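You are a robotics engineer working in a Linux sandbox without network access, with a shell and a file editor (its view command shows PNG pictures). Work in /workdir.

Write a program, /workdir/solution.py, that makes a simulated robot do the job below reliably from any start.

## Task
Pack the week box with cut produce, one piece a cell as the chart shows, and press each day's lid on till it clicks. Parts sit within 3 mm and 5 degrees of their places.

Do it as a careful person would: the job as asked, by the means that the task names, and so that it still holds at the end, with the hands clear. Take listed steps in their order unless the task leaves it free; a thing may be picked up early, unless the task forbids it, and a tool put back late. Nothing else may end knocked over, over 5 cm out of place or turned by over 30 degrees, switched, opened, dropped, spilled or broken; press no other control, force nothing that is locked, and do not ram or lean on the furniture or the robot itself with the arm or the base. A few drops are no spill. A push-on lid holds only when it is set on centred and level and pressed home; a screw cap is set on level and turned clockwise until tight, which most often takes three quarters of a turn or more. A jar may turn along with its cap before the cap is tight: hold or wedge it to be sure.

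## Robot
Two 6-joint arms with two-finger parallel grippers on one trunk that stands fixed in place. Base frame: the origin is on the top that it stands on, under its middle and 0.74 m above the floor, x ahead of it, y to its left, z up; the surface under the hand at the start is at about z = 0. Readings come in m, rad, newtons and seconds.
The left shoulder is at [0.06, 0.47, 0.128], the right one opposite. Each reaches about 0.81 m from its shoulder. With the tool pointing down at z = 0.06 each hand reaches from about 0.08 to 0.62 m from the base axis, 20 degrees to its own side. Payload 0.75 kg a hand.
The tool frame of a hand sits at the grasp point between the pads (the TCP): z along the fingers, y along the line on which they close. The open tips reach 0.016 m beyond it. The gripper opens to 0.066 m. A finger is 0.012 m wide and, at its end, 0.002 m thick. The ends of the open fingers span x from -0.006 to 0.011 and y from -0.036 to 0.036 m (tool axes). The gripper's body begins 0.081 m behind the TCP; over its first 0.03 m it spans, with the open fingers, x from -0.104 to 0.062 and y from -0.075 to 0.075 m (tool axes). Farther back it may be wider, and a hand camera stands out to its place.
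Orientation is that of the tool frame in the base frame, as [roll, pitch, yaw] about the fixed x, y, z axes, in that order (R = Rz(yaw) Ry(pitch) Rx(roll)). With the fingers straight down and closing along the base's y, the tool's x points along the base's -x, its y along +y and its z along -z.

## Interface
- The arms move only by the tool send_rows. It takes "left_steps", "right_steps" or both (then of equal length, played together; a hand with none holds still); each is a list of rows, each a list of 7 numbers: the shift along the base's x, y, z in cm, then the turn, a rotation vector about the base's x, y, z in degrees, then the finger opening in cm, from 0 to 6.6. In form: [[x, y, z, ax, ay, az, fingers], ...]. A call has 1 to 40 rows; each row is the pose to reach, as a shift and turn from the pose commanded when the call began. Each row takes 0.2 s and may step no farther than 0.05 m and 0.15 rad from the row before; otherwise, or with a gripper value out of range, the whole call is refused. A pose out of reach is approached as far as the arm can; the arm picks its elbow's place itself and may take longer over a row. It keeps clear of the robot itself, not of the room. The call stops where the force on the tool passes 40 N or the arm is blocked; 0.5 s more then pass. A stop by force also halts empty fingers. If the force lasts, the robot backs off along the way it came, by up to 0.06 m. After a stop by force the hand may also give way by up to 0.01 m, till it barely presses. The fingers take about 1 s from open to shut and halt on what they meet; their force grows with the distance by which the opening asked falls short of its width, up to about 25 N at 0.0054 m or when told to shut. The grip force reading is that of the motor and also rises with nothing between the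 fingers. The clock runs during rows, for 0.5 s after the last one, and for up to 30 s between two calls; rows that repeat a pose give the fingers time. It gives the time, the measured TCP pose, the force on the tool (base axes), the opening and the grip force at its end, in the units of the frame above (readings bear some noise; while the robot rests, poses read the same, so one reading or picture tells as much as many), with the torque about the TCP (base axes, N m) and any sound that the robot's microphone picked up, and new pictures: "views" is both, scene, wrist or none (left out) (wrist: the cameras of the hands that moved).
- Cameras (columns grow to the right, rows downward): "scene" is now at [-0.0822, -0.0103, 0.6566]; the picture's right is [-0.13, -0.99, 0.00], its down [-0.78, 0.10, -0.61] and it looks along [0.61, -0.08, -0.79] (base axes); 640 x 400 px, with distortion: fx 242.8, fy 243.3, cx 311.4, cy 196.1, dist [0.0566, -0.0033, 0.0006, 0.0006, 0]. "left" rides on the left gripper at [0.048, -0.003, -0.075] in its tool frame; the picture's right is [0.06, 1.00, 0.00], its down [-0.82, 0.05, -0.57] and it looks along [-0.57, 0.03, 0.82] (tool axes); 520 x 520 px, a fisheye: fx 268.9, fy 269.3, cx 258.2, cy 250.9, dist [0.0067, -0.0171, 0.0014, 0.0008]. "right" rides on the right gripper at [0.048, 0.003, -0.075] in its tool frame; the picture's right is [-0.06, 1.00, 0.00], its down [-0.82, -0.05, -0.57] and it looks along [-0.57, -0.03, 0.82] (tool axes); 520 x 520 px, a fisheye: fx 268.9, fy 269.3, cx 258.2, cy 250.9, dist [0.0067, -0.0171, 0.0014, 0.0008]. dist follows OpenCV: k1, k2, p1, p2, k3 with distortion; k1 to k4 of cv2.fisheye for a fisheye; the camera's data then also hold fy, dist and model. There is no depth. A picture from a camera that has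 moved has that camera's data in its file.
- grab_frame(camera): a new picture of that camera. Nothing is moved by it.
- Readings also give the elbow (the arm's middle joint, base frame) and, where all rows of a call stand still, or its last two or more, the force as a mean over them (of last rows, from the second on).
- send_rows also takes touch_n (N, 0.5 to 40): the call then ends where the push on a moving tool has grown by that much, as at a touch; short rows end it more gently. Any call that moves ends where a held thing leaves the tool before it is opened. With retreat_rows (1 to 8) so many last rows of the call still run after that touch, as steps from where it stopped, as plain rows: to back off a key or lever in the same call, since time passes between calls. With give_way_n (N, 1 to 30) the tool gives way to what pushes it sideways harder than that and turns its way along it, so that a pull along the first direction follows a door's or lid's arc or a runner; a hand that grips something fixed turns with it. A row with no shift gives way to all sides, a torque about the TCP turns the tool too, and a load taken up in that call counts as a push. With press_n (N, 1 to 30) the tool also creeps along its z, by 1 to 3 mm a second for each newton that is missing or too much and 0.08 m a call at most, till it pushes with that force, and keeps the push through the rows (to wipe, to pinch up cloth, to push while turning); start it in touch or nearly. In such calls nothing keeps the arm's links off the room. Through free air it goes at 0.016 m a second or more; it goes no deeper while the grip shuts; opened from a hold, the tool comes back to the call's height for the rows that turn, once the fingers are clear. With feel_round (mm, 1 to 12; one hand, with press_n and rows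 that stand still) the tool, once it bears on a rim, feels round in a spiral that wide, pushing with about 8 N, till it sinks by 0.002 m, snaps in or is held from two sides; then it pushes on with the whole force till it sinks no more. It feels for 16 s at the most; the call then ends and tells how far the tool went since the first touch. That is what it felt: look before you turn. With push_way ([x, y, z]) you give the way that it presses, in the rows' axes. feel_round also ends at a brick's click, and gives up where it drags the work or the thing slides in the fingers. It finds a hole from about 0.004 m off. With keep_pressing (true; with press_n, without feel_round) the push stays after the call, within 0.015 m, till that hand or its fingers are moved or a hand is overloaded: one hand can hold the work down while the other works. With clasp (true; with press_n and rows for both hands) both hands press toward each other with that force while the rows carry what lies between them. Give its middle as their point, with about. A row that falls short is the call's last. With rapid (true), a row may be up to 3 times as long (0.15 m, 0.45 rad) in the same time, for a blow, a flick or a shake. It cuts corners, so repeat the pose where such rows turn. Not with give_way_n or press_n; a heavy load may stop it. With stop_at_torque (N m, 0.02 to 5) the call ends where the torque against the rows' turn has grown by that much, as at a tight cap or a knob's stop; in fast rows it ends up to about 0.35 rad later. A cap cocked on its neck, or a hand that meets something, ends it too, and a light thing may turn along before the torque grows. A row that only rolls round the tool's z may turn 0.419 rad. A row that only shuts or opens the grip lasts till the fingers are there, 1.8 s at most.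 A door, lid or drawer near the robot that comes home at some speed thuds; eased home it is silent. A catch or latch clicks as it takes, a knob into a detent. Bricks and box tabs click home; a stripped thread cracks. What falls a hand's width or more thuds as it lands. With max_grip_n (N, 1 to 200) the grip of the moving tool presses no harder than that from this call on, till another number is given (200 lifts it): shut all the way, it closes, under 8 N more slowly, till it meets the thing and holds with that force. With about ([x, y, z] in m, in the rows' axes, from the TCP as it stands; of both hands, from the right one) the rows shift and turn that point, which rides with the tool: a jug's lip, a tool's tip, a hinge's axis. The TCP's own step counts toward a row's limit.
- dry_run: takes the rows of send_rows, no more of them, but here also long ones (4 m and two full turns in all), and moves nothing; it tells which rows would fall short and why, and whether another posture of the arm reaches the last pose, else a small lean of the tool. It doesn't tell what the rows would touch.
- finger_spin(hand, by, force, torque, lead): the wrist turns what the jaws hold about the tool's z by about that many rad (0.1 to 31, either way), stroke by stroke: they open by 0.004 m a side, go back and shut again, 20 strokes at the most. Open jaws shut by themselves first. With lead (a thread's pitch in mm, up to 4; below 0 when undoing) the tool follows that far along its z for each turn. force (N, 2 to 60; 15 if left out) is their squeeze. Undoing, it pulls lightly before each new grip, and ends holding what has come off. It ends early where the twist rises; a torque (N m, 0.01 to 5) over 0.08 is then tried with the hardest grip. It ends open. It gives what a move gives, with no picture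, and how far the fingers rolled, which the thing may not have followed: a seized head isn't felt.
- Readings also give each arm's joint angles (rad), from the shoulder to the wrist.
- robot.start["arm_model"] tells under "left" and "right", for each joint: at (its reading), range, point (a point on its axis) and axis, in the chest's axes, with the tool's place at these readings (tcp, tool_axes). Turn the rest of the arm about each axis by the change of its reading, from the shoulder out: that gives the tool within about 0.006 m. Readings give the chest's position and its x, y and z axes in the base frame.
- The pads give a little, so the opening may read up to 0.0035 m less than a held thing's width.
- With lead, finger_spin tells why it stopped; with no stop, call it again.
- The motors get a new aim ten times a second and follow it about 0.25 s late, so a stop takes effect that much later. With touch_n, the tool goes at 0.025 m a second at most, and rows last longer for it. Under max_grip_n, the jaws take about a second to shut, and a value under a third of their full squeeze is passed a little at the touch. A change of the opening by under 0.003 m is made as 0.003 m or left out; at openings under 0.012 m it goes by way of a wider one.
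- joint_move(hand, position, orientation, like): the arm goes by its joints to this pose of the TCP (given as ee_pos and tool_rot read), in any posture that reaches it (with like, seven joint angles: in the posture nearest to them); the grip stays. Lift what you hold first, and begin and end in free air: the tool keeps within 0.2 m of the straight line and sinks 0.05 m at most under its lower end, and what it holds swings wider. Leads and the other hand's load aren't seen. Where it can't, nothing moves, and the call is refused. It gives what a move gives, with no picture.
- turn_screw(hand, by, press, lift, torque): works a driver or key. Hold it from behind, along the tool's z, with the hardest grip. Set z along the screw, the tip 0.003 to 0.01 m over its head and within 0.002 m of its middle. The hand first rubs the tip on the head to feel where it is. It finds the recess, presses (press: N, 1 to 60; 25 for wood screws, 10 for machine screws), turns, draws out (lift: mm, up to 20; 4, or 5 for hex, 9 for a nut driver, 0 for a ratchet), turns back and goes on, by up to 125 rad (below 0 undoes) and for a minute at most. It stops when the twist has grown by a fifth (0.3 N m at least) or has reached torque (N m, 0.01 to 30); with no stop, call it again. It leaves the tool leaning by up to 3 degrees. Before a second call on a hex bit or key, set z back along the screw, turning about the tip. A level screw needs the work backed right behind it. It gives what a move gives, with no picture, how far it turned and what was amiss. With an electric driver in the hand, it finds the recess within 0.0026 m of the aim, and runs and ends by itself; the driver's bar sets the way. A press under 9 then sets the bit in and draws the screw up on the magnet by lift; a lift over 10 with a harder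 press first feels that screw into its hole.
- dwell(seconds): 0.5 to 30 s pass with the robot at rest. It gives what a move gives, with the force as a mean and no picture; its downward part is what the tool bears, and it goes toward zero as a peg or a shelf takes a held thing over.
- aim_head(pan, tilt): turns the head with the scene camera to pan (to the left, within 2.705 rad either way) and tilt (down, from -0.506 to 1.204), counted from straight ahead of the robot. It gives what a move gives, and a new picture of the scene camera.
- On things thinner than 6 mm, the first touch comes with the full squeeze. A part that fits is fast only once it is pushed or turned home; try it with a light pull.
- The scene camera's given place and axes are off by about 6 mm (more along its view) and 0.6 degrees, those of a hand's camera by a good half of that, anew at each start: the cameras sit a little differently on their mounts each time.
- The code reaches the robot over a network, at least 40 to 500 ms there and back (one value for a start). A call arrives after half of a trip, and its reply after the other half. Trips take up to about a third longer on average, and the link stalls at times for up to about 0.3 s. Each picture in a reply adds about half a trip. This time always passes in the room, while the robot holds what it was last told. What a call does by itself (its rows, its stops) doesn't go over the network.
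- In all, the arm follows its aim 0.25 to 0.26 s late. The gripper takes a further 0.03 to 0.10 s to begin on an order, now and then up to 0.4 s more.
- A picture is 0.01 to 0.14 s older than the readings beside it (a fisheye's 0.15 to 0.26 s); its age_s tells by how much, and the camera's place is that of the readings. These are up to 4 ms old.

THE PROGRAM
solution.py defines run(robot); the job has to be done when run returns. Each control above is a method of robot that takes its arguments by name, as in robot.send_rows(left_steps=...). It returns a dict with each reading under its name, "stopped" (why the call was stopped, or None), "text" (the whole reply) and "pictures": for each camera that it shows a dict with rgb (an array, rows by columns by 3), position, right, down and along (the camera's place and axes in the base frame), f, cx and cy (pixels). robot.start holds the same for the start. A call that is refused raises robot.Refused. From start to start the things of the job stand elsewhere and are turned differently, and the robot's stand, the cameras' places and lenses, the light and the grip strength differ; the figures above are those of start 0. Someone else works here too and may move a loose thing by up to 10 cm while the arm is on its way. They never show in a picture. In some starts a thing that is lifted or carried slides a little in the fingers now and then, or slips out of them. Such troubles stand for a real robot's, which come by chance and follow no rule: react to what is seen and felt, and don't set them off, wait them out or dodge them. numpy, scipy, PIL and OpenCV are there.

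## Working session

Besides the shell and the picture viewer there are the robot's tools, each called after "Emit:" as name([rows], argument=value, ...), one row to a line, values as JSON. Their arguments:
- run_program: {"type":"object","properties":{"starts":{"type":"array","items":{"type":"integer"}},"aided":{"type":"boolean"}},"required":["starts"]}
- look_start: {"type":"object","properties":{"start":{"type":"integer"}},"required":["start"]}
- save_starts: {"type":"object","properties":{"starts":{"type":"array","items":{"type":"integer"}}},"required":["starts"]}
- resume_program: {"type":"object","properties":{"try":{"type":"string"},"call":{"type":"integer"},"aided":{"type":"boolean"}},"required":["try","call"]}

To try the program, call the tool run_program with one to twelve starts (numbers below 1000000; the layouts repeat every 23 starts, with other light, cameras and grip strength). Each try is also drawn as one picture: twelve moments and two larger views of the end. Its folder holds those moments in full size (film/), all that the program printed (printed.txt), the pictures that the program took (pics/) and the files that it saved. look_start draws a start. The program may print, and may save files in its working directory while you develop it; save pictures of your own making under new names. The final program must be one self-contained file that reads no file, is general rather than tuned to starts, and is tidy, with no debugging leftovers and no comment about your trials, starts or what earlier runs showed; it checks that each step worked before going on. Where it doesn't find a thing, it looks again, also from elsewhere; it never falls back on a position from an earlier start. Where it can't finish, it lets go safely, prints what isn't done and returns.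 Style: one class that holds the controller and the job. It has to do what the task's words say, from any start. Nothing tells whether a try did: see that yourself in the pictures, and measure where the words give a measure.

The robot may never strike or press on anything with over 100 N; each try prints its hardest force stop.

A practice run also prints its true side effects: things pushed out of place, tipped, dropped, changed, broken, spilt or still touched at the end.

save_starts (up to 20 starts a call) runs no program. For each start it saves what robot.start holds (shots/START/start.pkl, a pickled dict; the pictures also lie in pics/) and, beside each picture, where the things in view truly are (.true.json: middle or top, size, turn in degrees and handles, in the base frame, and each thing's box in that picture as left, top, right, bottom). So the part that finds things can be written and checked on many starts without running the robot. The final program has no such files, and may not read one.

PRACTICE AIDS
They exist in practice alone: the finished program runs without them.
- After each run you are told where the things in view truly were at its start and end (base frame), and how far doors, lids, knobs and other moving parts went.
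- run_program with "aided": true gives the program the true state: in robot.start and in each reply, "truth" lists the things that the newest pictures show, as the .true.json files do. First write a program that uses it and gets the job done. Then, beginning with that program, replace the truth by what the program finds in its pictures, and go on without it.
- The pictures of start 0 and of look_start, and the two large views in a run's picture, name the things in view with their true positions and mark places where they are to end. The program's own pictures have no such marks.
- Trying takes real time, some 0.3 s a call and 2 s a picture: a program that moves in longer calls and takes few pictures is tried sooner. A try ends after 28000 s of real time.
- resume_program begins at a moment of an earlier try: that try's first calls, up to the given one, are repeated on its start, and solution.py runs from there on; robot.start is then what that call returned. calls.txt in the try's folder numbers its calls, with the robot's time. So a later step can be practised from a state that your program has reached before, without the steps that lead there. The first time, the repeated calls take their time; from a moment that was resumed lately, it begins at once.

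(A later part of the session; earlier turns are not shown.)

```bash
cd /workdir && ls -la . src runs && cat src/a_head.py
```

```text
.:
total 7280
drwxr-xr-x  8 agent agent    4096 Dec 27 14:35 .
drwxr-xr-x 22 root  root     4096 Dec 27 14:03 ..
-rw-r--r--  1 agent agent    1741 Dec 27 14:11 base_explore.py
-rw-r--r--  1 agent agent    2062 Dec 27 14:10 cam.py
-rw-r--r--  1 agent agent    4155 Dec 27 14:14 fit0.py
-rw-r--r--  1 agent agent    2184 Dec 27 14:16 kin.py
-rw-r--r--  1 agent agent     733 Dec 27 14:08 mont.py
drwxr-xr-x  2 agent agent    4096 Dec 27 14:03 pics
-rw-r--r--  1 agent agent 7355726 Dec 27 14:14 res1.pkl
drwxr-xr-x  6 agent agent    4096 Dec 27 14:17 runs
drwxr-xr-x 42 agent agent    4096 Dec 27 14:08 shots
-rw-r--r--  1 agent agent    3108 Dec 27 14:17 solution.py
drwxr-xr-x  2 agent agent    4096 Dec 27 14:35 src
drwxr-xr-x  3 agent agent    4096 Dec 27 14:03 start0
-rw-r--r--  1 agent agent     998 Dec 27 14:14 t1.py
-rw-r--r--  1 agent agent    2531 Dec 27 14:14 t2.py
-rw-r--r--  1 agent agent    1975 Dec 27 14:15 t3.py
-rw-r--r--  1 agent agent     780 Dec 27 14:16 t4.py
-rw-r--r--  1 agent agent    1697 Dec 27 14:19 t5.py
-rw-r--r--  1 agent agent    1742 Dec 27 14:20 t6.py
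-rw-r--r--  1 agent agent    3543 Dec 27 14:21 t7.py
-rw-r--r--  1 agent agent     716 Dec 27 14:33 t8.py
-rw-r--r--  1 agent agent     626 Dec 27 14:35 t9.py
drwxr-xr-x  2 agent agent    4096 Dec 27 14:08 v

runs:
total 24
drwxr-xr-x 6 agent agent 4096 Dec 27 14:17 .
drwxr-xr-x 8 agent agent 4096 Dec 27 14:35 ..
drwxr-xr-x 3 agent agent 4096 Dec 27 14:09 003_start8
drwxr-xr-x 4 agent agent 4096 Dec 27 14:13 004_start3
drwxr-xr-x 4 agent agent 4096 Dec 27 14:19 005_start3
drwxr-xr-x 4 agent agent 4096 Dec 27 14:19 005_start8

src:
total 40
drwxr-xr-x 2 agent agent  4096 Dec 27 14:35 .
drwxr-xr-x 8 agent agent  4096 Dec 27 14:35 ..
-rw-r--r-- 1 agent agent 16528 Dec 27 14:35 a_head.py
-rw-r--r-- 1 agent agent 10125 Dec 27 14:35 c_robot.py
"""Packs the week box as its chart shows and presses each day's lid on.

The arms' readings are some millimetres and degrees off, so the program calibrates both arms and
hand cameras against the box, and goes on doing so with each picture. Every thing is looked at from
nearby just before it is taken. Neither arm spans both the whole tray and the whole box: where no
one hand can do a transfer, the piece is set down on a free spot of the tray for the other hand.

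Units are m and rad. A pose is a 4 x 4 matrix in the base frame. A hand's pose is that of the point
between its fingertips, with the tool's axes.
"""
from types import SimpleNamespace

import cv2
import numpy as np
from scipy.optimize import linear_sum_assignment
from scipy.spatial.transform import Rotation

rad = np.radians

# The robot.
HANDS = ("left", "right")
JOINTS = [0, 1, 3, 4, 5, 6]                         # the six of the seven readings that move
FINGERTIP = np.array([0.003, 0.0, 0.016])           # in the tool frame
FULL_OPENING = 0.066
SERVO_BIAS = rad([0.1, -0.4, 0.35, -0.15, -1.1, 0.4])       # command less reading, before learning
SERVO_SLACK = rad([0.1, 0.65, 0.45, 0.15, 0.15, 0.15])      # half the band in which a joint sticks
SHOULDER_SAG = rad(-2.6)                            # per m of reach
ARM_DOUBT = np.r_[rad([2, 1.5, 1.5, 4, 3, 3]), rad([0.35] * 3), 0.003, 0.003, 0.005]
ARM_DRIFT = np.r_[rad([0.02, 0.03, 0.03, 0.04, 0.05, 0.04]), np.zeros(6)]
PICTURE_DOUBT = np.r_[rad([0.1] * 3), [0.0004] * 3]

# The box. Its frame lies under the middle of the cells, x to the back and y towards Monday.
DAYS = ("Monday", "Tuesday", "Wednesday", "Thursday", "Friday")
DAY_HUES = (0, 28, 125, 212, 278)                   # degrees: labels, lids and chart columns
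ROWS = ("front", "middle", "back")
DAY_PITCH, ROW_PITCH, CELL_HALF = 0.066, 0.061, 0.029
BOX_OUTLINE = (-0.1167, 0.0947, -0.1658, 0.1658)
BOX_LABEL = (-0.1142, -0.0967, -0.0251, 0.0251)
BOX_TOP, DIVIDER_TOP, CELL_FLOOR = 0.060, 0.053, 0.003

# A lid. Its frame lies under the middle of its plug, x along it.
LID_OUTLINE = (-0.093, 0.093, -0.0315, 0.0315)
LID_WINDOW = (0.035, 0.065, -0.021, 0.021)
LID_PLUG, LID_PLATE, LID_HANDLE = 0.006, 0.009, 0.028
HANDLE_WIDTH = 0.012


class GiveUp(Exception):
    """A step can't be done."""


# ---------------------------------------------------------------- geometry

def pose(rotation=np.eye(3), position=(0, 0, 0)):
    result = np.eye(4)
    result[:3, :3], result[:3, 3] = rotation, position
    return result


def turn(vector):
    return cv2.Rodrigues(np.array(vector, float))[0]


def twist(six):
    """The pose with this rotation vector and shift."""
    return pose(turn(six[:3]), six[3:6])


def flat(x, y, yaw, z=0.0):
    return pose(turn([0, 0, yaw]), [x, y, z])


def shifted(frame, x=0.0, y=0.0, z=0.0):
    return pose(frame[:3, :3], frame[:3, 3] + [x, y, z])


def apply(frame, points):
    return np.asarray(points) @ frame[:3, :3].T + frame[:3, 3]


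def inverse(frame):
    return pose(frame[:3, :3].T, -frame[:3, :3].T @ frame[:3, 3])


def difference(a, b):
    """The turn and shift, in base axes, that take pose b to pose a."""
    return np.r_[Rotation.from_matrix(a[:3, :3] @ b[:3, :3].T).as_rotvec(), a[:3, 3] - b[:3, 3]]


def yaw_of(frame):
    return np.arctan2(frame[1, 0], frame[0, 0])


def wrap(angle, period=2 * np.pi):
    return (angle + period / 2) % period - period / 2


def orthonormal(columns):
    u, _, vt = np.linalg.svd(np.array(columns, float).T)
    return u @ vt


def hand_pose(position, heading, tilt=0.0):
    """Fingers down, closing across the heading, their tips leaning towards it by tilt."""
    return pose(turn([0, 0, heading]) @ turn([0, -tilt, 0]) @ np.diag([-1.0, 1.0, -1.0]), position)


def forward(arm, angles):
    """The hand's pose at these joint angles, and its Jacobian."""
    frame, axes, points = np.eye(4), [], []
    for axis, point, angle in zip(arm.axes, arm.points, angles - arm.zero):
        axes.append(frame[:3, :3] @ axis)
        points.append(apply(frame, point))
        rotation = turn(axis * angle)
        frame = frame @ pose(rotation, point - rotation @ point)
    frame = frame @ arm.home
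    return frame, np.hstack([axes, np.cross(axes, frame[:3, 3] - np.array(points))]).T


def backward(arm, goal, seed):
    """The joint angles near seed that give this pose, or None."""
    angles = np.array(seed, float)
    for _ in range(40):
        frame, jacobian = forward(arm, angles)
        error = difference(goal, frame)
        if np.abs(error).max() < 1e-5:
            return angles
        step = np.linalg.solve(jacobian.T @ jacobian + 1e-6 * np.eye(6), jacobian.T @ error)
        angles += step / max(1.0, np.abs(step).max() / 0.4)
    return None


# ---------------------------------------------------------------- pictures

def make_view(picture, frame=None):
    """A picture with its lens, its camera's pose and a mask of the pixels that show the room."""
    if frame is None:
        frame = pose(orthonormal([picture[k] for k in ("right", "down", "along")]), picture["position"])
    view = SimpleNamespace(
        rgb=np.ascontiguousarray(picture["rgb"]), frame=frame, dist=np.array(picture["dist"]),
        focal=np.array([picture["f"], picture["fy"]]), centre=np.array([picture["cx"], picture["cy"]]),
        fisheye=picture["model"] == "fisheye")
    view.log = cv2.GaussianBlur(np.log(view.rgb.astype(np.float32) + 40), (0, 0), 0.7)
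    view.mask = np.zeros(view.rgb.shape[:2], np.float32)
    view.mask[3:-3, 3:-3] = 1
    if view.fisheye:
        rows, columns = np.indices(view.mask.shape)
        view.mask *= np.hypot(columns - view.centre[0], rows - view.centre[1]) < view.focal[0]
    view.lens_mask = view.mask.copy()
    return view


def lens(view, points):
    """The pixels of points given in the camera's frame."""
    k = view.dist
    if view.fisheye:
        radius = np.hypot(points[..., 0], points[..., 1]) + 1e-12
        angle = np.minimum(np.arctan2(radius, points[..., 2]), 1.6)
        a2 = angle * angle
        bent = angle * (1 + a2 * (k[0] + a2 * (k[1] + a2 * (k[2] + a2 * k[3]))))
        return points[..., :2] * (bent / radius)[..., None] * view.focal + view.centre
    x, y = (np.clip(points[..., i] / np.maximum(points[..., 2], 1e-3), -2, 2) for i in (0, 1))
    r2 = x * x + y * y
    gain = 1 + r2 * (k[0] + r2 * (k[1] + r2 * k[4]))
    bent = np.stack([x * gain + 2 * k[2] * x * y + k[3] * (r2 + 2 * x * x),
                     y * gain + k[2] * (r2 + 2 * y * y) + 2 * k[3] * x * y], -1)
    return bent * view.focal + view.centre


def project(view, points):
    return lens(view, apply(inverse(view.frame), points))


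def sample(image, pixels):
    """The image's values at an array of pixels; zero outside it."""
    grid = pixels.astype(np.float32).reshape(len(pixels), -1, 2)
    return cv2.remap(image, grid, None, cv2.INTER_LINEAR).reshape(pixels.shape[:-1] + image.shape[2:])


def plane_points(bounds, step, z=0.0):
    x, y = np.meshgrid(np.arange(bounds[0], bounds[1] + step / 2, step),
                       np.arange(bounds[2], bounds[3] + step / 2, step), indexing="ij")
    return np.stack([x, y, np.full_like(x, z)], -1)


def hide(view, points):
    """Masks what lies behind the hull of these points, given in the camera's frame."""
    hull = cv2.convexHull(np.int32(lens(view, points).reshape(-1, 2)))
    cv2.fillConvexPoly(view.mask, hull, 0)
    cv2.polylines(view.mask, [hull], True, 0, 5)


def hue_and_saturation(rgb):
    hsv = cv2.cvtColor(np.float32(rgb).reshape(len(rgb), -1, 3) / 255, cv2.COLOR_RGB2HSV).reshape(rgb.shape)
    return hsv[..., 0], hsv[..., 1]


def day_colours(rgb):
    """How much each pixel looks like each day's colour, from 0 to 1."""
    hue, saturation = hue_and_saturation(rgb)
    return [np.exp(-0.5 * (wrap(hue - own, 360) / width) ** 2) * np.clip((saturation - 0.1) / 0.3, 0, 1)
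            for own, width in zip(DAY_HUES, (12, 12, 25, 20, 25))]


def scan(view, images, templates, bounds, step, frames, reach):
    """Slides templates, drawn over bounds, along the xy plane of each frame by up to reach.

    Gives the best score and the pose at which it was met."""
    area = np.array(bounds) + np.array([-1, 1, -1, 1]) * np.ceil(np.repeat(reach, 2) / step) * step
    points, best = plane_points(area, step), (-np.inf, None)
    images = [np.float32(image * view.mask) for image in images]
    for frame in frames:
        pixels = project(view, apply(frame, points))
        scores = sum(cv2.matchTemplate(sample(image, pixels), np.float32(template), cv2.TM_CCORR)
                     for image, template in zip(images, templates))
        if scores.max() > best[0]:
            i, j = np.unravel_index(scores.argmax(), scores.shape)
            best = scores.max(), frame @ flat(area[0] - bounds[0] + i * step, area[2] - bounds[2] + j * step, 0)
    return best


def inside(points, bounds, margin=0.0):
    return ((points[..., 0] > bounds[0] - margin) & (points[..., 0] < bounds[1] + margin)
            & (points[..., 1] > bounds[2] - margin) & (points[..., 1] < bounds[3] + margin))


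def balanced(plus, minus):
    """A template that gives the mean over one region less that over another."""
    return plus / plus.sum() - minus / minus.sum()


# ---------------------------------------------------------------- edge models
# An edge model is an array [point, (place, direction along the edge, towards its darker side), xyz].

def edge(start, end, darker, step=0.004):
    start, end = np.array(start, float), np.array(end, float)
    length = np.linalg.norm(end - start)
    return np.array([[place, (end - start) / length, darker]
                     for place in np.linspace(start, end, max(2, int(length / step) + 1))])


def rectangle(bounds, z, outward, corner, y=0.0, step=0.004):
    x0, x1, y0, y1 = np.array(bounds) + [0, 0, y, y]
    return np.concatenate([
        edge((x0, y0 + corner, z), (x0, y1 - corner, z), (-outward, 0, 0), step),
        edge((x1, y0 + corner, z), (x1, y1 - corner, z), (outward, 0, 0), step),
        edge((x0 + corner, y0, z), (x1 - corner, y0, z), (0, -outward, 0), step),
        edge((x0 + corner, y1, z), (x1 - corner, y1, z), (0, outward, 0), step)])


def day_y(day):
    return (2 - day) * DAY_PITCH


def box_edges(open_days):
    parts = [rectangle(BOX_OUTLINE, BOX_TOP, 1, 0.006)]
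    parts += [rectangle(BOX_LABEL, BOX_TOP, -1, 0.002, day_y(day), 0.003) for day in range(len(DAYS))]
    for y in map(day_y, open_days):
        parts.append(rectangle((-0.09, 0.09, -CELL_HALF, CELL_HALF), BOX_TOP, -1, 0.005, y))
        for middle in (-ROW_PITCH / 2, ROW_PITCH / 2):
            for side in (-1, 1):
                x = middle + side * 0.00155
                parts.append(edge((x, y - 0.02, DIVIDER_TOP), (x, y + 0.02, DIVIDER_TOP), (side, 0, 0)))
    return np.concatenate(parts)


def lid_edges():
    window = rectangle(LID_WINDOW, LID_PLATE, 1, 0.004, step=0.003)
    return np.concatenate([rectangle(LID_OUTLINE, LID_PLATE, 1, 0.006, step=0.003), window, window * [-1, 1, 1]])


def finger_lines(opening, side, z):
    """A finger's two outlines in the hand's camera, at z behind its tip, in the hand's frame."""
    z = np.asarray(z, float)
    return (np.stack([-0.0041 - 0.367 * z, side * (opening / 2 - 0.0001 + 0.103 * z), -z], -1),
            np.stack([0.0057 + 0.198 * z, side * (opening / 2 + 0.002 + 0.44 * z), -z], -1))


def finger_edges(opening):
    parts = []
    for side in (-1, 1):
        far, near = finger_lines(opening, side, [0.004, 0.041, 0.056])
        tip = side * opening / 2
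        parts += [edge(far[0], far[2], (1, 0, 0), 0.0025), edge(near[0], near[1], (-1, 0, 0), 0.0025),
                  edge((-0.0025, tip, 0.0002), (0.0035, tip, 0.0002), (0, 0, -1), 0.0008)]
    return np.concatenate(parts)


def seek_edges(view, image, mask, model, frame, span):
    """Seeks a model's edges across their expected places; frame is the model's pose in the camera.

    In a grey image an edge must darken the model's way, in a colour image it may be any change.
    Gives, per point, the offset in pixels, the edge's strength, whether it is in view, and how the
    offset changes with a twist of the model in its own frame."""
    places = model[:, 0]
    pixels = lens(view, apply(frame, places))
    slopes = np.stack([lens(view, apply(frame, places + 1e-5 * axis)) - pixels for axis in np.eye(3)], -1) / 1e-5
    along, darker = (np.einsum("nij,nj->ni", slopes, model[:, k]) for k in (1, 2))
    across = np.stack([along[:, 1], -along[:, 0]], 1) / (np.linalg.norm(along, axis=1, keepdims=True) + 1e-9)
    across *= np.where((across * darker).sum(1) < 0, -1, 1)[:, None]
    steps = np.arange(-np.ceil(2.5 * span) - 1, np.ceil(2.5 * span) + 1.1, 0.5)
    line = pixels[:, None] + steps[None, :, None] * across[:, None]
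    profile = sample(image, line)
    change = profile[:, :-2] - profile[:, 2:]
    if change.ndim == 3:
        change = np.sqrt((change ** 2).mean(2))
    steps, shown = steps[2:-2], sample(mask, line)[:, 2:-2] > 0.99
    before, here, after = change[:, :-2], change[:, 1:-1], change[:, 2:]
    peak = (here >= before) & (here > after) & shown
    best = np.argmax(peak * np.minimum(here, 0.2) * np.exp(-0.5 * (steps / span) ** 2), axis=1)
    a, b, c, found = (array[np.arange(len(best)), best] for array in (before, here, after, peak))
    offsets = steps[best] + 0.5 * np.clip(0.5 * (a - c) / np.minimum(a - 2 * b + c, -1e-6), -1, 1)
    in_view = shown[:, len(steps) // 2]
    gradient = np.einsum("ni,nij->nj", across, slopes)
    return (offsets, found * in_view * np.clip((b - 0.015) / 0.06, 0, 1), in_view,
            np.hstack([np.cross(places, gradient), gradient]))


def align(view, parts, place, mean, covariance, spans, guess=None):
    """Fits parameters, with this prior, so that the parts' edges lie on those of the picture.

    parts are (image, mask, edge model); place(parameters) gives their poses in the camera. Gives the
    parameters, their covariance, and for each part how many points lie on an edge and are in view."""
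    values, prior = np.array(mean if guess is None else guess, float), np.linalg.inv(covariance)
    for span in spans:
        frames = place(values)
        nudged = [place(values + 1e-6 * unit) for unit in np.eye(len(values))]
        found = []
        for k, (part, frame) in enumerate(zip(parts, frames)):
            offsets, strength, in_view, slopes = seek_edges(view, *part, frame, span)
            changes = np.array([inverse(frame) @ other[k] for other in nudged])
            chain = changes[:, [2, 0, 1, 0, 1, 2], [1, 2, 0, 3, 3, 3]].T / 1e-6
            found.append((offsets, strength, in_view, slopes @ chain, np.full(len(offsets), k)))
        offsets, strength, in_view, jacobian, owner = map(np.concatenate, zip(*found))
        step = np.zeros(len(values))
        for softness in (0.7, 0.7, 0.6, 0.5, 0.4, 0.35, 0.35):
            weights = strength / (1 + ((offsets - jacobian @ step) / (span * softness)) ** 2) ** 2
            weights = weights / max(1.0, span / 2) ** 2
            information = jacobian.T @ (jacobian * weights[:, None]) + prior
            step = np.linalg.solve(information, jacobian.T @ (weights * offsets) - prior @ (values - mean))
        values += step
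    on_edge = strength * (np.abs(offsets - jacobian @ step) < 1.2)
    support = [(on_edge[owner == k].sum(), in_view[owner == k].sum()) for k in range(len(parts))]
    return values, np.linalg.inv(information), support


def scan_for_box(view, around, reach, yaws):
    """The box's rough pose, by its white top, darker cells and coloured labels."""
    step = 0.003
    bounds = np.array(BOX_OUTLINE) + [-0.009, 0.009, -0.009, 0.009]
    points = plane_points(bounds, step)
    columns = [inside(points - [0, day_y(day), 0], (-0.09, 0.09, -CELL_HALF, CELL_HALF)) for day in range(len(DAYS))]
    labels = [inside(points - [0, day_y(day), 0], BOX_LABEL) for day in range(len(DAYS))]
    top = inside(points, BOX_OUTLINE) & ~np.any(columns + labels, axis=0)
    beside = (cv2.dilate(np.uint8(top), np.ones((5, 5))) > 0) & ~top
    white = view.log.min(2)
    contrast = np.clip((white - cv2.GaussianBlur(white, (0, 0), 8)) / 0.15, -1, 1)
    templates = [balanced(top, beside)] + [0.15 * balanced(label, top) for label in labels]
    frames = [around @ flat(0, 0, yaw, BOX_TOP) for yaw in yaws]
    score, frame = scan(view, [contrast] + day_colours(view.rgb), templates, bounds, step, frames, reach)
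    return score, shifted(frame, z=-BOX_TOP)
```

```bash
cd /workdir && cat src/c_robot.py && cat solution.py && cat mont.py cam.py t6.py
```

```text
class WeekBoxJob:
    """Controls the robot and does the job."""

    def __init__(self, robot):
        self.robot = robot
        self.reading = robot.start
        self.arms = {hand: self.make_arm(hand) for hand in HANDS}
        # What is being calibrated: per arm six joint offsets and the camera's mount, then the box's x, y, yaw.
        self.state = np.zeros(27)
        self.doubt = np.diag(np.r_[ARM_DOUBT, ARM_DOUBT, 0.02, 0.02, 0.05] ** 2)
        self.chart = {}         # (day, row): kind of piece
        self.packed = set()     # (day, row)
        self.closed = set()     # days
        self.pieces = []        # the pieces outside the box, as last seen
        self.spots = []         # places on the tray where a piece may be set down
        self.lids = {}          # day: the lid's pose, as last seen

    # ------------------------------------------------------------ arms

    def make_arm(self, hand):
        start = self.robot.start
        model = start["arm_model"][hand]
        chest = pose(orthonormal(start["chest axes"]), start["chest position"])
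        axes = np.array(model["axis"])[JOINTS] @ chest[:3, :3].T
        arm = SimpleNamespace(
            axes=axes / np.linalg.norm(axes, axis=1, keepdims=True),
            points=apply(chest, np.array(model["point"])[JOINTS]),
            zero=np.array(model["at"])[JOINTS], limits=np.array(model["range"])[JOINTS],
            home=chest @ pose(orthonormal(model["tool_axes"]), model["tcp"]) @ pose(position=FINGERTIP),
            bias=SERVO_BIAS.copy(), slack=SERVO_SLACK.copy(), opening=FULL_OPENING, load=None,
            first=12 * HANDS.index(hand))
        arm.camera = inverse(self.read_pose(hand)) @ make_view(start["pictures"][hand]).frame
        arm.command = self.command_for(arm, self.read_angles(hand, arm))
        return arm

    def read_pose(self, hand):
        rotation = Rotation.from_euler("xyz", self.reading[hand + "_tool_rot"]).as_matrix()
        return pose(rotation, self.reading[hand + "_ee_pos"]) @ pose(position=FINGERTIP)

    def read_angles(self, hand, arm=None):
        rounded = np.array(self.reading[hand + "_joint angles"])[JOINTS]
        angles = backward(arm or self.arms[hand], self.read_pose(hand), rounded)
        return rounded if angles is None or np.abs(angles - rounded).max() > 0.01 else angles

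    def offsets(self, hand):
        return self.state[self.arms[hand].first:][:6]

    def where(self, hand):
        """The hand's true pose."""
        return forward(self.arms[hand], self.read_angles(hand) + self.offsets(hand))[0]

    def width(self, hand):
        return self.reading[hand + "_grip_width"]

    @staticmethod
    def command_for(arm, angles):
        """The pose to command for the tool so that the motors rest at these angles."""
        reach = np.linalg.norm(forward(arm, angles)[0][:2, 3] - arm.points[1, :2])
        sag = np.array([0, SHOULDER_SAG * (reach - 0.41), 0, 0, 0, 0])
        return forward(arm, angles + arm.bias + sag)[0] @ pose(position=-FINGERTIP)

    def posture(self, hand, goal):
        """The joint angles for this pose, or None where it is out of easy reach."""
        arm = self.arms[hand]
        wrist = apply(goal @ inverse(arm.home), arm.points[4])
        out = wrist - arm.points[1]
        stretch = np.linalg.norm(np.diff(arm.points[[1, 2, 4]], axis=0), axis=1).sum()
        if np.linalg.norm(out) > stretch - 0.018:
            return None
        was = arm.points[4] - arm.points[1]
        swing = wrap(np.arctan2(out[1], out[0]) - np.arctan2(was[1], was[0]))
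        seed = arm.zero.copy()
        seed[0] += swing * arm.axes[0, 2]
        seed[5] = wrap(seed[5] + (yaw_of(goal) - yaw_of(arm.home) - swing) * np.sign(arm.axes[5, 2]))
        angles = backward(arm, goal, seed)
        if angles is None or (angles < arm.limits[:, 0] + 0.2).any() or (angles > arm.limits[:, 1] - 0.2).any():
            return None
        return angles

    def send(self, hand, commands, **options):
        """Plays commanded tool poses, one a row. True unless the call was stopped."""
        arm = self.arms[hand]
        for first in range(0, len(commands), 40):
            steps = [difference(command, arm.command) for command in commands[first:first + 40]]
            rows = [np.r_[100 * step[3:], np.degrees(step[:3]), 100 * arm.opening].tolist() for step in steps]
            last = first + 40 >= len(commands)
            chosen = {name: value for name, value in options.items() if last or name != "views"}
            self.reading = self.robot.send_rows(**{hand + "_steps": rows}, **chosen)
            arm.command = commands[first + len(rows) - 1]
            if self.reading["stopped"]:
                arm.command = self.command_for(arm, self.read_angles(hand))
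                return False
        return True

    def move(self, hand, *goals, step=0.03, opening=None, **options):
        """Goes through these poses in straight lines, taking up each joint's slack on the way."""
        arm, offsets = self.arms[hand], self.offsets(hand)
        if opening is not None:
            arm.opening = min(opening, FULL_OPENING)
        angles, start = self.read_angles(hand), self.where(hand)
        direction, commands = np.zeros(6), []
        for goal in goals:
            way = difference(goal, start)
            count = int(max(np.linalg.norm(way[3:]) / step, np.linalg.norm(way[:3]) / 0.085)) + 1
            for part in np.arange(1, count + 1)[:, None] / count * way:
                reached = backward(arm, pose(turn(part[:3]) @ start[:3, :3], start[:3, 3] + part[3:]), angles + offsets)
                if reached is None:
                    raise GiveUp(f"the {hand} hand can't reach {goal[:3, 3].round(3)}")
                change = reached - offsets - angles
                direction = np.where(np.abs(change) > rad(0.08) / count, np.sign(change), direction)
                angles = reached - offsets
                commands.append(self.command_for(arm, angles + arm.slack * direction))
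            start = goal
        commands += [commands[-1], commands[-1], self.command_for(arm, angles)]
        if not self.send(hand, commands, **options):
            return False
        miss = np.clip(angles - self.read_angles(hand), -rad(1), rad(1)) * np.abs(direction)
        arm.bias += 0.5 * miss
        arm.slack = np.clip(arm.slack + 0.08 * miss * direction, 0.3 * SERVO_SLACK, 2 * SERVO_SLACK)
        return True

    def settle(self, hand, goal, within=0.0015, tries=5):
        """Corrects the hand's place until it is that near the goal."""
        for _ in range(tries):
            error = difference(goal, self.where(hand))
            if np.linalg.norm(error[3:] * [1, 1, 0.6]) < within and np.linalg.norm(error[:3]) < within / 0.13:
                return True
            if not self.move(hand, goal):
                return False
        return False

    def set_fingers(self, hand, opening, rows=6, **options):
        arm = self.arms[hand]
        arm.opening = min(opening, FULL_OPENING)
        return self.send(hand, [arm.command] * rows, **options)

    # ------------------------------------------------------------ calibration

    @property
    def box(self):
        return flat(*self.state[24:])

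    def doubt_box(self, guess):
        """Starts the box's place afresh from a guess."""
        self.state[24:] = guess[0, 3], guess[1, 3], yaw_of(guess)
        self.doubt[24:, :] = self.doubt[:, 24:] = 0
        self.doubt[24:, 24:] = np.diag([0.02, 0.02, 0.06]) ** 2

    def hand_view(self, hand):
        """A new picture of the hand's camera at its calibrated pose, with fingers and load masked."""
        arm = self.arms[hand]
        mount = arm.camera @ twist(self.state[arm.first + 6:])
        view = make_view(self.robot.grab_frame(camera=hand)["pictures"][hand], self.where(hand) @ mount)
        view.hand, view.mount = hand, mount
        depths = np.linspace(0, 0.075, 12)
        for side in (-1, 1):
            far, near = finger_lines(self.width(hand), side, depths)
            for k in range(len(depths) - 1):
                hide(view, apply(inverse(mount), np.vstack([far[k:k + 2], near[k:k + 2]])))
        view.open_mask = view.mask.copy()
        if arm.load is not None:
            hide(view, apply(inverse(mount), arm.load))
        return view

    def fit_box(self, view, spans, guess=None, fingers=False):
        """Refines the calibration and the box's place from a view. Gives the fit without keeping it."""
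        hand = view.hand
        arm, angles = self.arms[hand], self.read_angles(hand)
        own = np.r_[arm.first:arm.first + 12, 24:27]
        covariance = np.diag(np.r_[np.zeros(15), PICTURE_DOUBT] ** 2)
        covariance[:15, :15] = self.doubt[np.ix_(own, own)] + np.diag(np.r_[ARM_DRIFT, 0.0002, 0.0002, 0.001] ** 2)
        mean = np.r_[self.state[own], np.zeros(6)]

        def camera(values):
            return forward(arm, angles + values[:6])[0] @ twist(values[15:]) @ arm.camera @ twist(values[6:12])

        def place(values):
            return inverse(camera(values)) @ flat(*values[12:15]), inverse(arm.camera @ twist(values[6:12]))

        parts = [(view.log.min(2), view.mask, box_edges(set(range(len(DAYS))) - self.closed))]
        if fingers:
            parts.append((view.log.max(2), view.lens_mask, finger_edges(self.width(hand))))
        values, posterior, support = align(view, parts, place, mean, covariance, spans, guess)
        on_edge, in_view = support[0]
        return SimpleNamespace(own=own, prior=covariance[:15, :15], values=values[:15], posterior=posterior[:15, :15],
                               frame=camera(values), in_view=in_view, share=on_edge / max(in_view, 1),
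                               surprise=(values - mean) @ np.linalg.solve(covariance, values - mean))

    def keep_fit(self, view, fit):
        self.doubt[np.ix_(fit.own, fit.own)] = fit.prior
        gain = self.doubt[:, fit.own] @ np.linalg.inv(fit.prior)
        self.state += gain @ (fit.values - self.state[fit.own])
        self.doubt -= gain @ (fit.prior - fit.posterior) @ gain.T
        view.frame = fit.frame
import numpy as np, pickle, time
from scipy.spatial.transform import Rotation as Rot
DOWN=np.diag([-1.,1,-1])
def ori(h,t=0,side=0):
    return Rot.from_euler('z',h,degrees=True).as_matrix()@Rot.from_euler('y',-t,degrees=True).as_matrix()@Rot.from_euler('x',side,degrees=True).as_matrix()@DOWN
class X:
    def __init__(s,robot):
        s.r=robot; s.last=robot.start; s.log=[('start',robot.start)]; s.g={'left':6.6,'right':6.6}
    def pose(s,h):
        return np.array(s.last[h+'_ee_pos']),Rot.from_euler('xyz',s.last[h+'_tool_rot']).as_matrix()
    def note(s,tag,r):
        s.last=r; s.log.append((tag,r))
    def shift(s,h,dp,rv=(0,0,0),g=None,hold=0,step=0.03,tag='',**kw):
        dp=np.array(dp,float); rv=np.array(rv,float)
        if g is not None: s.g[h]=g
        n=int(max(1,np.ceil(np.linalg.norm(dp)/step),np.ceil(np.linalg.norm(rv)/0.12)))
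        rows=[[*(dp*100*k/n),*np.degrees(rv*k/n),s.g[h]] for k in range(1,n+1)]
        rows+=[rows[-1]]*hold
        r=s.r.send_rows(**{h+'_steps':[[float(v) for v in x] for x in rows]},**kw); r['cmd']=(h,dp,rv); s.note(tag,r)
        if r['stopped']: print('stopped',r['stopped'])
        return r
    def go(s,h,p,R=None,**kw):
        p0,R0=s.pose(h)
        rv=np.zeros(3) if R is None else Rot.from_matrix(R@R0.T).as_rotvec()
        r=s.shift(h,np.array(p)-p0,rv,**kw)
        p1,R1=s.pose(h)
        print(h,kw.get('tag',''),'t',r['time_s'],'err mm',((p1-p)*1000).round(1),'deg',None if R is None else np.degrees(Rot.from_matrix(R1@R.T).as_rotvec()).round(1),'F',r[h+'_contact_force'])
        return r
    def grab(s,c,tag=''):
        r=s.r.grab_frame(camera=c); s.log.append((tag,{**s.last,**r})); return r
    def dump(s):
        pickle.dump(s.log,open('log.pkl','wb'))
def T(R,t):
    M=np.eye(4); M[:3,:3]=R; M[:3,3]=t; return M
def about(a,p,q):
    R=Rot.from_rotvec(a*q).as_matrix(); return T(R,p-R@p)
J=[0,1,3,4,5,6]
def fk(am,q6):
    M=np.eye(4)
    for j,q in zip(J,q6):
        a=np.array(am['axis'][j]);a/=np.linalg.norm(a);p=np.array(am['point'][j])+[0,0,.128]
        M=M@about(a,p,q-am['at'][j])
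    u,_,vt=np.linalg.svd(np.array(am['tool_axes']).T)
    return M@T(u@vt,np.array(am['tcp'])+[0,0,.128])
def run(robot):
    x=X(robot); rng=np.random.default_rng(1)
    try:
        am=robot.start['arm_model']['right']
        x.go('left',[0.25,0.35,0.25],ori(0))
        for p,h,t in (([.33,-.15,.16],0,0),([.3,-.02,.15],90,10)):
            x.go('right',p,ori(h,t),hold=2)
            q=np.array(x.last['right_joint angles'])[J]
            for d in [1.5]+[.2]*3+[-.2]*14+[.2]*14+[-3,1.0,0,.5,.5,.5,0,0,-1.5,-.3,-.3,0]:
                dq=np.radians(d)*np.array([1,1,-1,1,1,1])
                A=fk(am,q);B=fk(am,q+dq); q=q+dq
                x.shift('right',B[:3,3]-A[:3,3],Rot.from_matrix(B[:3,:3]@A[:3,:3].T).as_rotvec(),tag=f'step {d}')
        for k in range(60):
            p=[rng.uniform(.22,.4),rng.uniform(-.35,-.05),rng.uniform(.12,.2)]
            x.go('right',p,ori(rng.uniform(0,90),rng.uniform(0,10)),hold=int(k%2)*3,tag='rand')
    finally:
        for t,r in x.log: r.pop('pictures',None)
        x.dump()
import sys, cv2, numpy as np
def mont(files, out, cols, scale=1.0, crop=None, label=True):
    ims=[]
    for f in files:
        im=cv2.imread(f) if isinstance(f,str) else f
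        if crop: im=im[crop[1]:crop[3],crop[0]:crop[2]]
        im=cv2.resize(im,None,fx=scale,fy=scale,interpolation=cv2.INTER_CUBIC if scale>1 else cv2.INTER_AREA)
        if label and isinstance(f,str): cv2.putText(im,f[-28:],(2,12),0,0.4,(0,255,255),1)
        ims.append(im)
    h=max(i.shape[0] for i in ims); w=max(i.shape[1] for i in ims)
    rows=(len(ims)+cols-1)//cols
    M=np.zeros((rows*h,cols*w,3),np.uint8)
    for k,i in enumerate(ims):
        M[(k//cols)*h:(k//cols)*h+i.shape[0],(k%cols)*w:(k%cols)*w+i.shape[1]]=i
    cv2.imwrite(out,M)
import numpy as np, cv2, pickle, json
from scipy.spatial.transform import Rotation as Rot
class Cam:
    def __init__(s,p):
        s.rgb=p['rgb']; s.pos=np.array(p['position'],float)
        R=np.array([p['right'],p['down'],p['along']],float).T
        u,_,vt=np.linalg.svd(R); s.R=u@vt
        s.f=np.array([p['f'],p['fy']]); s.c=np.array([p['cx'],p['cy']]); s.k=np.array(p['dist']); s.fish=p['model']=='fisheye'
    def pix(s,Q):
        k=s.k
        if s.fish:
            r=np.hypot(Q[...,0],Q[...,1])+1e-12; t=np.arctan2(r,Q[...,2]); t2=t*t
            d=t*(1+t2*(k[0]+t2*(k[1]+t2*(k[2]+t2*k[3]))))
            return Q[...,:2]*(d/r)[...,None]*s.f+s.c
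        z=np.maximum(Q[...,2],1e-3); x=Q[...,0]/z; y=Q[...,1]/z; r2=x*x+y*y
        g=1+r2*(k[0]+r2*(k[1]+r2*k[4]))
        return np.stack([x*g+2*k[2]*x*y+k[3]*(r2+2*x*x),y*g+k[2]*(r2+2*y*y)+2*k[3]*x*y],-1)*s.f+s.c
    def proj(s,P): return s.pix((np.asarray(P)-s.pos)@s.R)
    def ray_cam(s,uv):
        m=(np.asarray(uv,float)-s.c)/s.f; k=s.k
        if s.fish:
            d=np.linalg.norm(m,axis=-1)+1e-12; t=d.copy()
            for _ in range(8):
                t2=t*t; t=d/(1+t2*(k[0]+t2*(k[1]+t2*(k[2]+t2*k[3]))))
            return np.concatenate([m*(np.sin(t)/d)[...,None],np.cos(t)[...,None]],-1)
        q=np.concatenate([m,np.ones(m.shape[:-1]+(1,))],-1)
        for _ in range(20): q[...,:2]+= m-(s.pix(q)-s.c)/s.f
        return q/np.linalg.norm(q,axis=-1,keepdims=True)
    def hit(s,uv,z):
        d=s.ray_cam(uv)@s.R.T
        return s.pos+d*((z-s.pos[2])/d[...,2])[...,None]
    def top(s,x0,x1,y0,y1,z,res):
        xs=np.arange(x1,x0,-res); ys=np.arange(y1,y0,-res)
        X,Y=np.meshgrid(xs,ys,indexing='ij')
        uv=s.proj(np.stack([X,Y,np.full_like(X,z)],-1)).astype(np.float32)
        return cv2.remap(s.rgb,uv[...,0],uv[...,1],cv2.INTER_CUBIC)
def start(i): return pickle.load(open(f'shots/{i}/start.pkl','rb'))
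def truth(i):
    return json.load(open(f'shots/{i}/pics/000_scene.true.json'))['things']
def save(f,rgb): cv2.imwrite(f,np.ascontiguousarray(rgb[...,::-1]))
from kin import *
from mont import mont
L=pickle.load(open('runs/004_start3/log.pkl','rb'))
X={'right':(np.radians([1.59,0.58,-0.11,-5.01,1.,2.12]),np.r_[np.radians([-.26,.09,.1]),-.00005,.00019,.00996]),'left':(np.radians([1.22,.82,.1,-3.36,-.9,2.31]),np.r_[np.radians([.18,.19,.11]),-.0012,.00307,-.00401])}
def TCf(h): return np.linalg.inv(tool(L[0][1],h))@T(Cam(L[0][1]['pictures'][h]).R,L[0][1]['pictures'][h]['position'])@X6(X[h][1])
def truecam(k,h,kk=None):
    r=L[k][1]; c=Cam(r['pictures'][h]); A,P,_=axes(L[0][1]['arm_model'][h],r[h+'_joint angles']); M=corr(A,P,X[h][0])@tool(r,h)@TCf(h); c.R=M[:3,:3]; c.pos=M[:3,3]; return c
def grid(im,x0,y0,sx,sy,res,step=.005):
    for v in np.arange(-.3,.7,step):
        u=int(round((v-x0)/res*sx)); 
        if 0<=u<im.shape[1]: im[::3,u]=(0,255,255) if abs(v/step/2-round(v/step/2))<.1 else (255,120,0); cv2.putText(im,'%d'%round(v*1000),(u,10),0,.35,(0,0,255))
        u=int(round((v-y0)/res*sy))
        if 0<=u<im.shape[0]: im[u,::3]=(0,255,255) if abs(v/step/2-round(v/step/2))<.1 else (255,120,0); cv2.putText(im,'%d'%round(v*1000),(0,u),0,.35,(0,0,255))
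    return im
if __name__=='__main__':
  ims=[]
  for k,h in ((6,'right'),(26,'right'),(41,'left')):
    r=L[k][1]; c=Cam(r['pictures'][h]); M=TCf(h); c.R=M[:3,:3]; c.pos=M[:3,3]; print(M[:3,3])
    for s in (-1,1):
        res=.00012; Z,Xg=np.meshgrid(np.arange(-.06,.024,res),np.arange(-.032,.036,res),indexing='ij')
        uv=c.proj(np.stack([Xg,Z*0+s*r[h+'_grip_width']/2,Z],-1)).astype(np.float32)
        im=cv2.remap(c.rgb[...,::-1].copy(),uv[...,0],uv[...,1],cv2.INTER_CUBIC); im=(255*(im/255.)**.6).astype(np.uint8)
        ims.append(grid(im,-.032,-.06,1,1,res))
  mont([ims[i] for i in (0,2,4,1,3,5)],'v/a.png',3)
```

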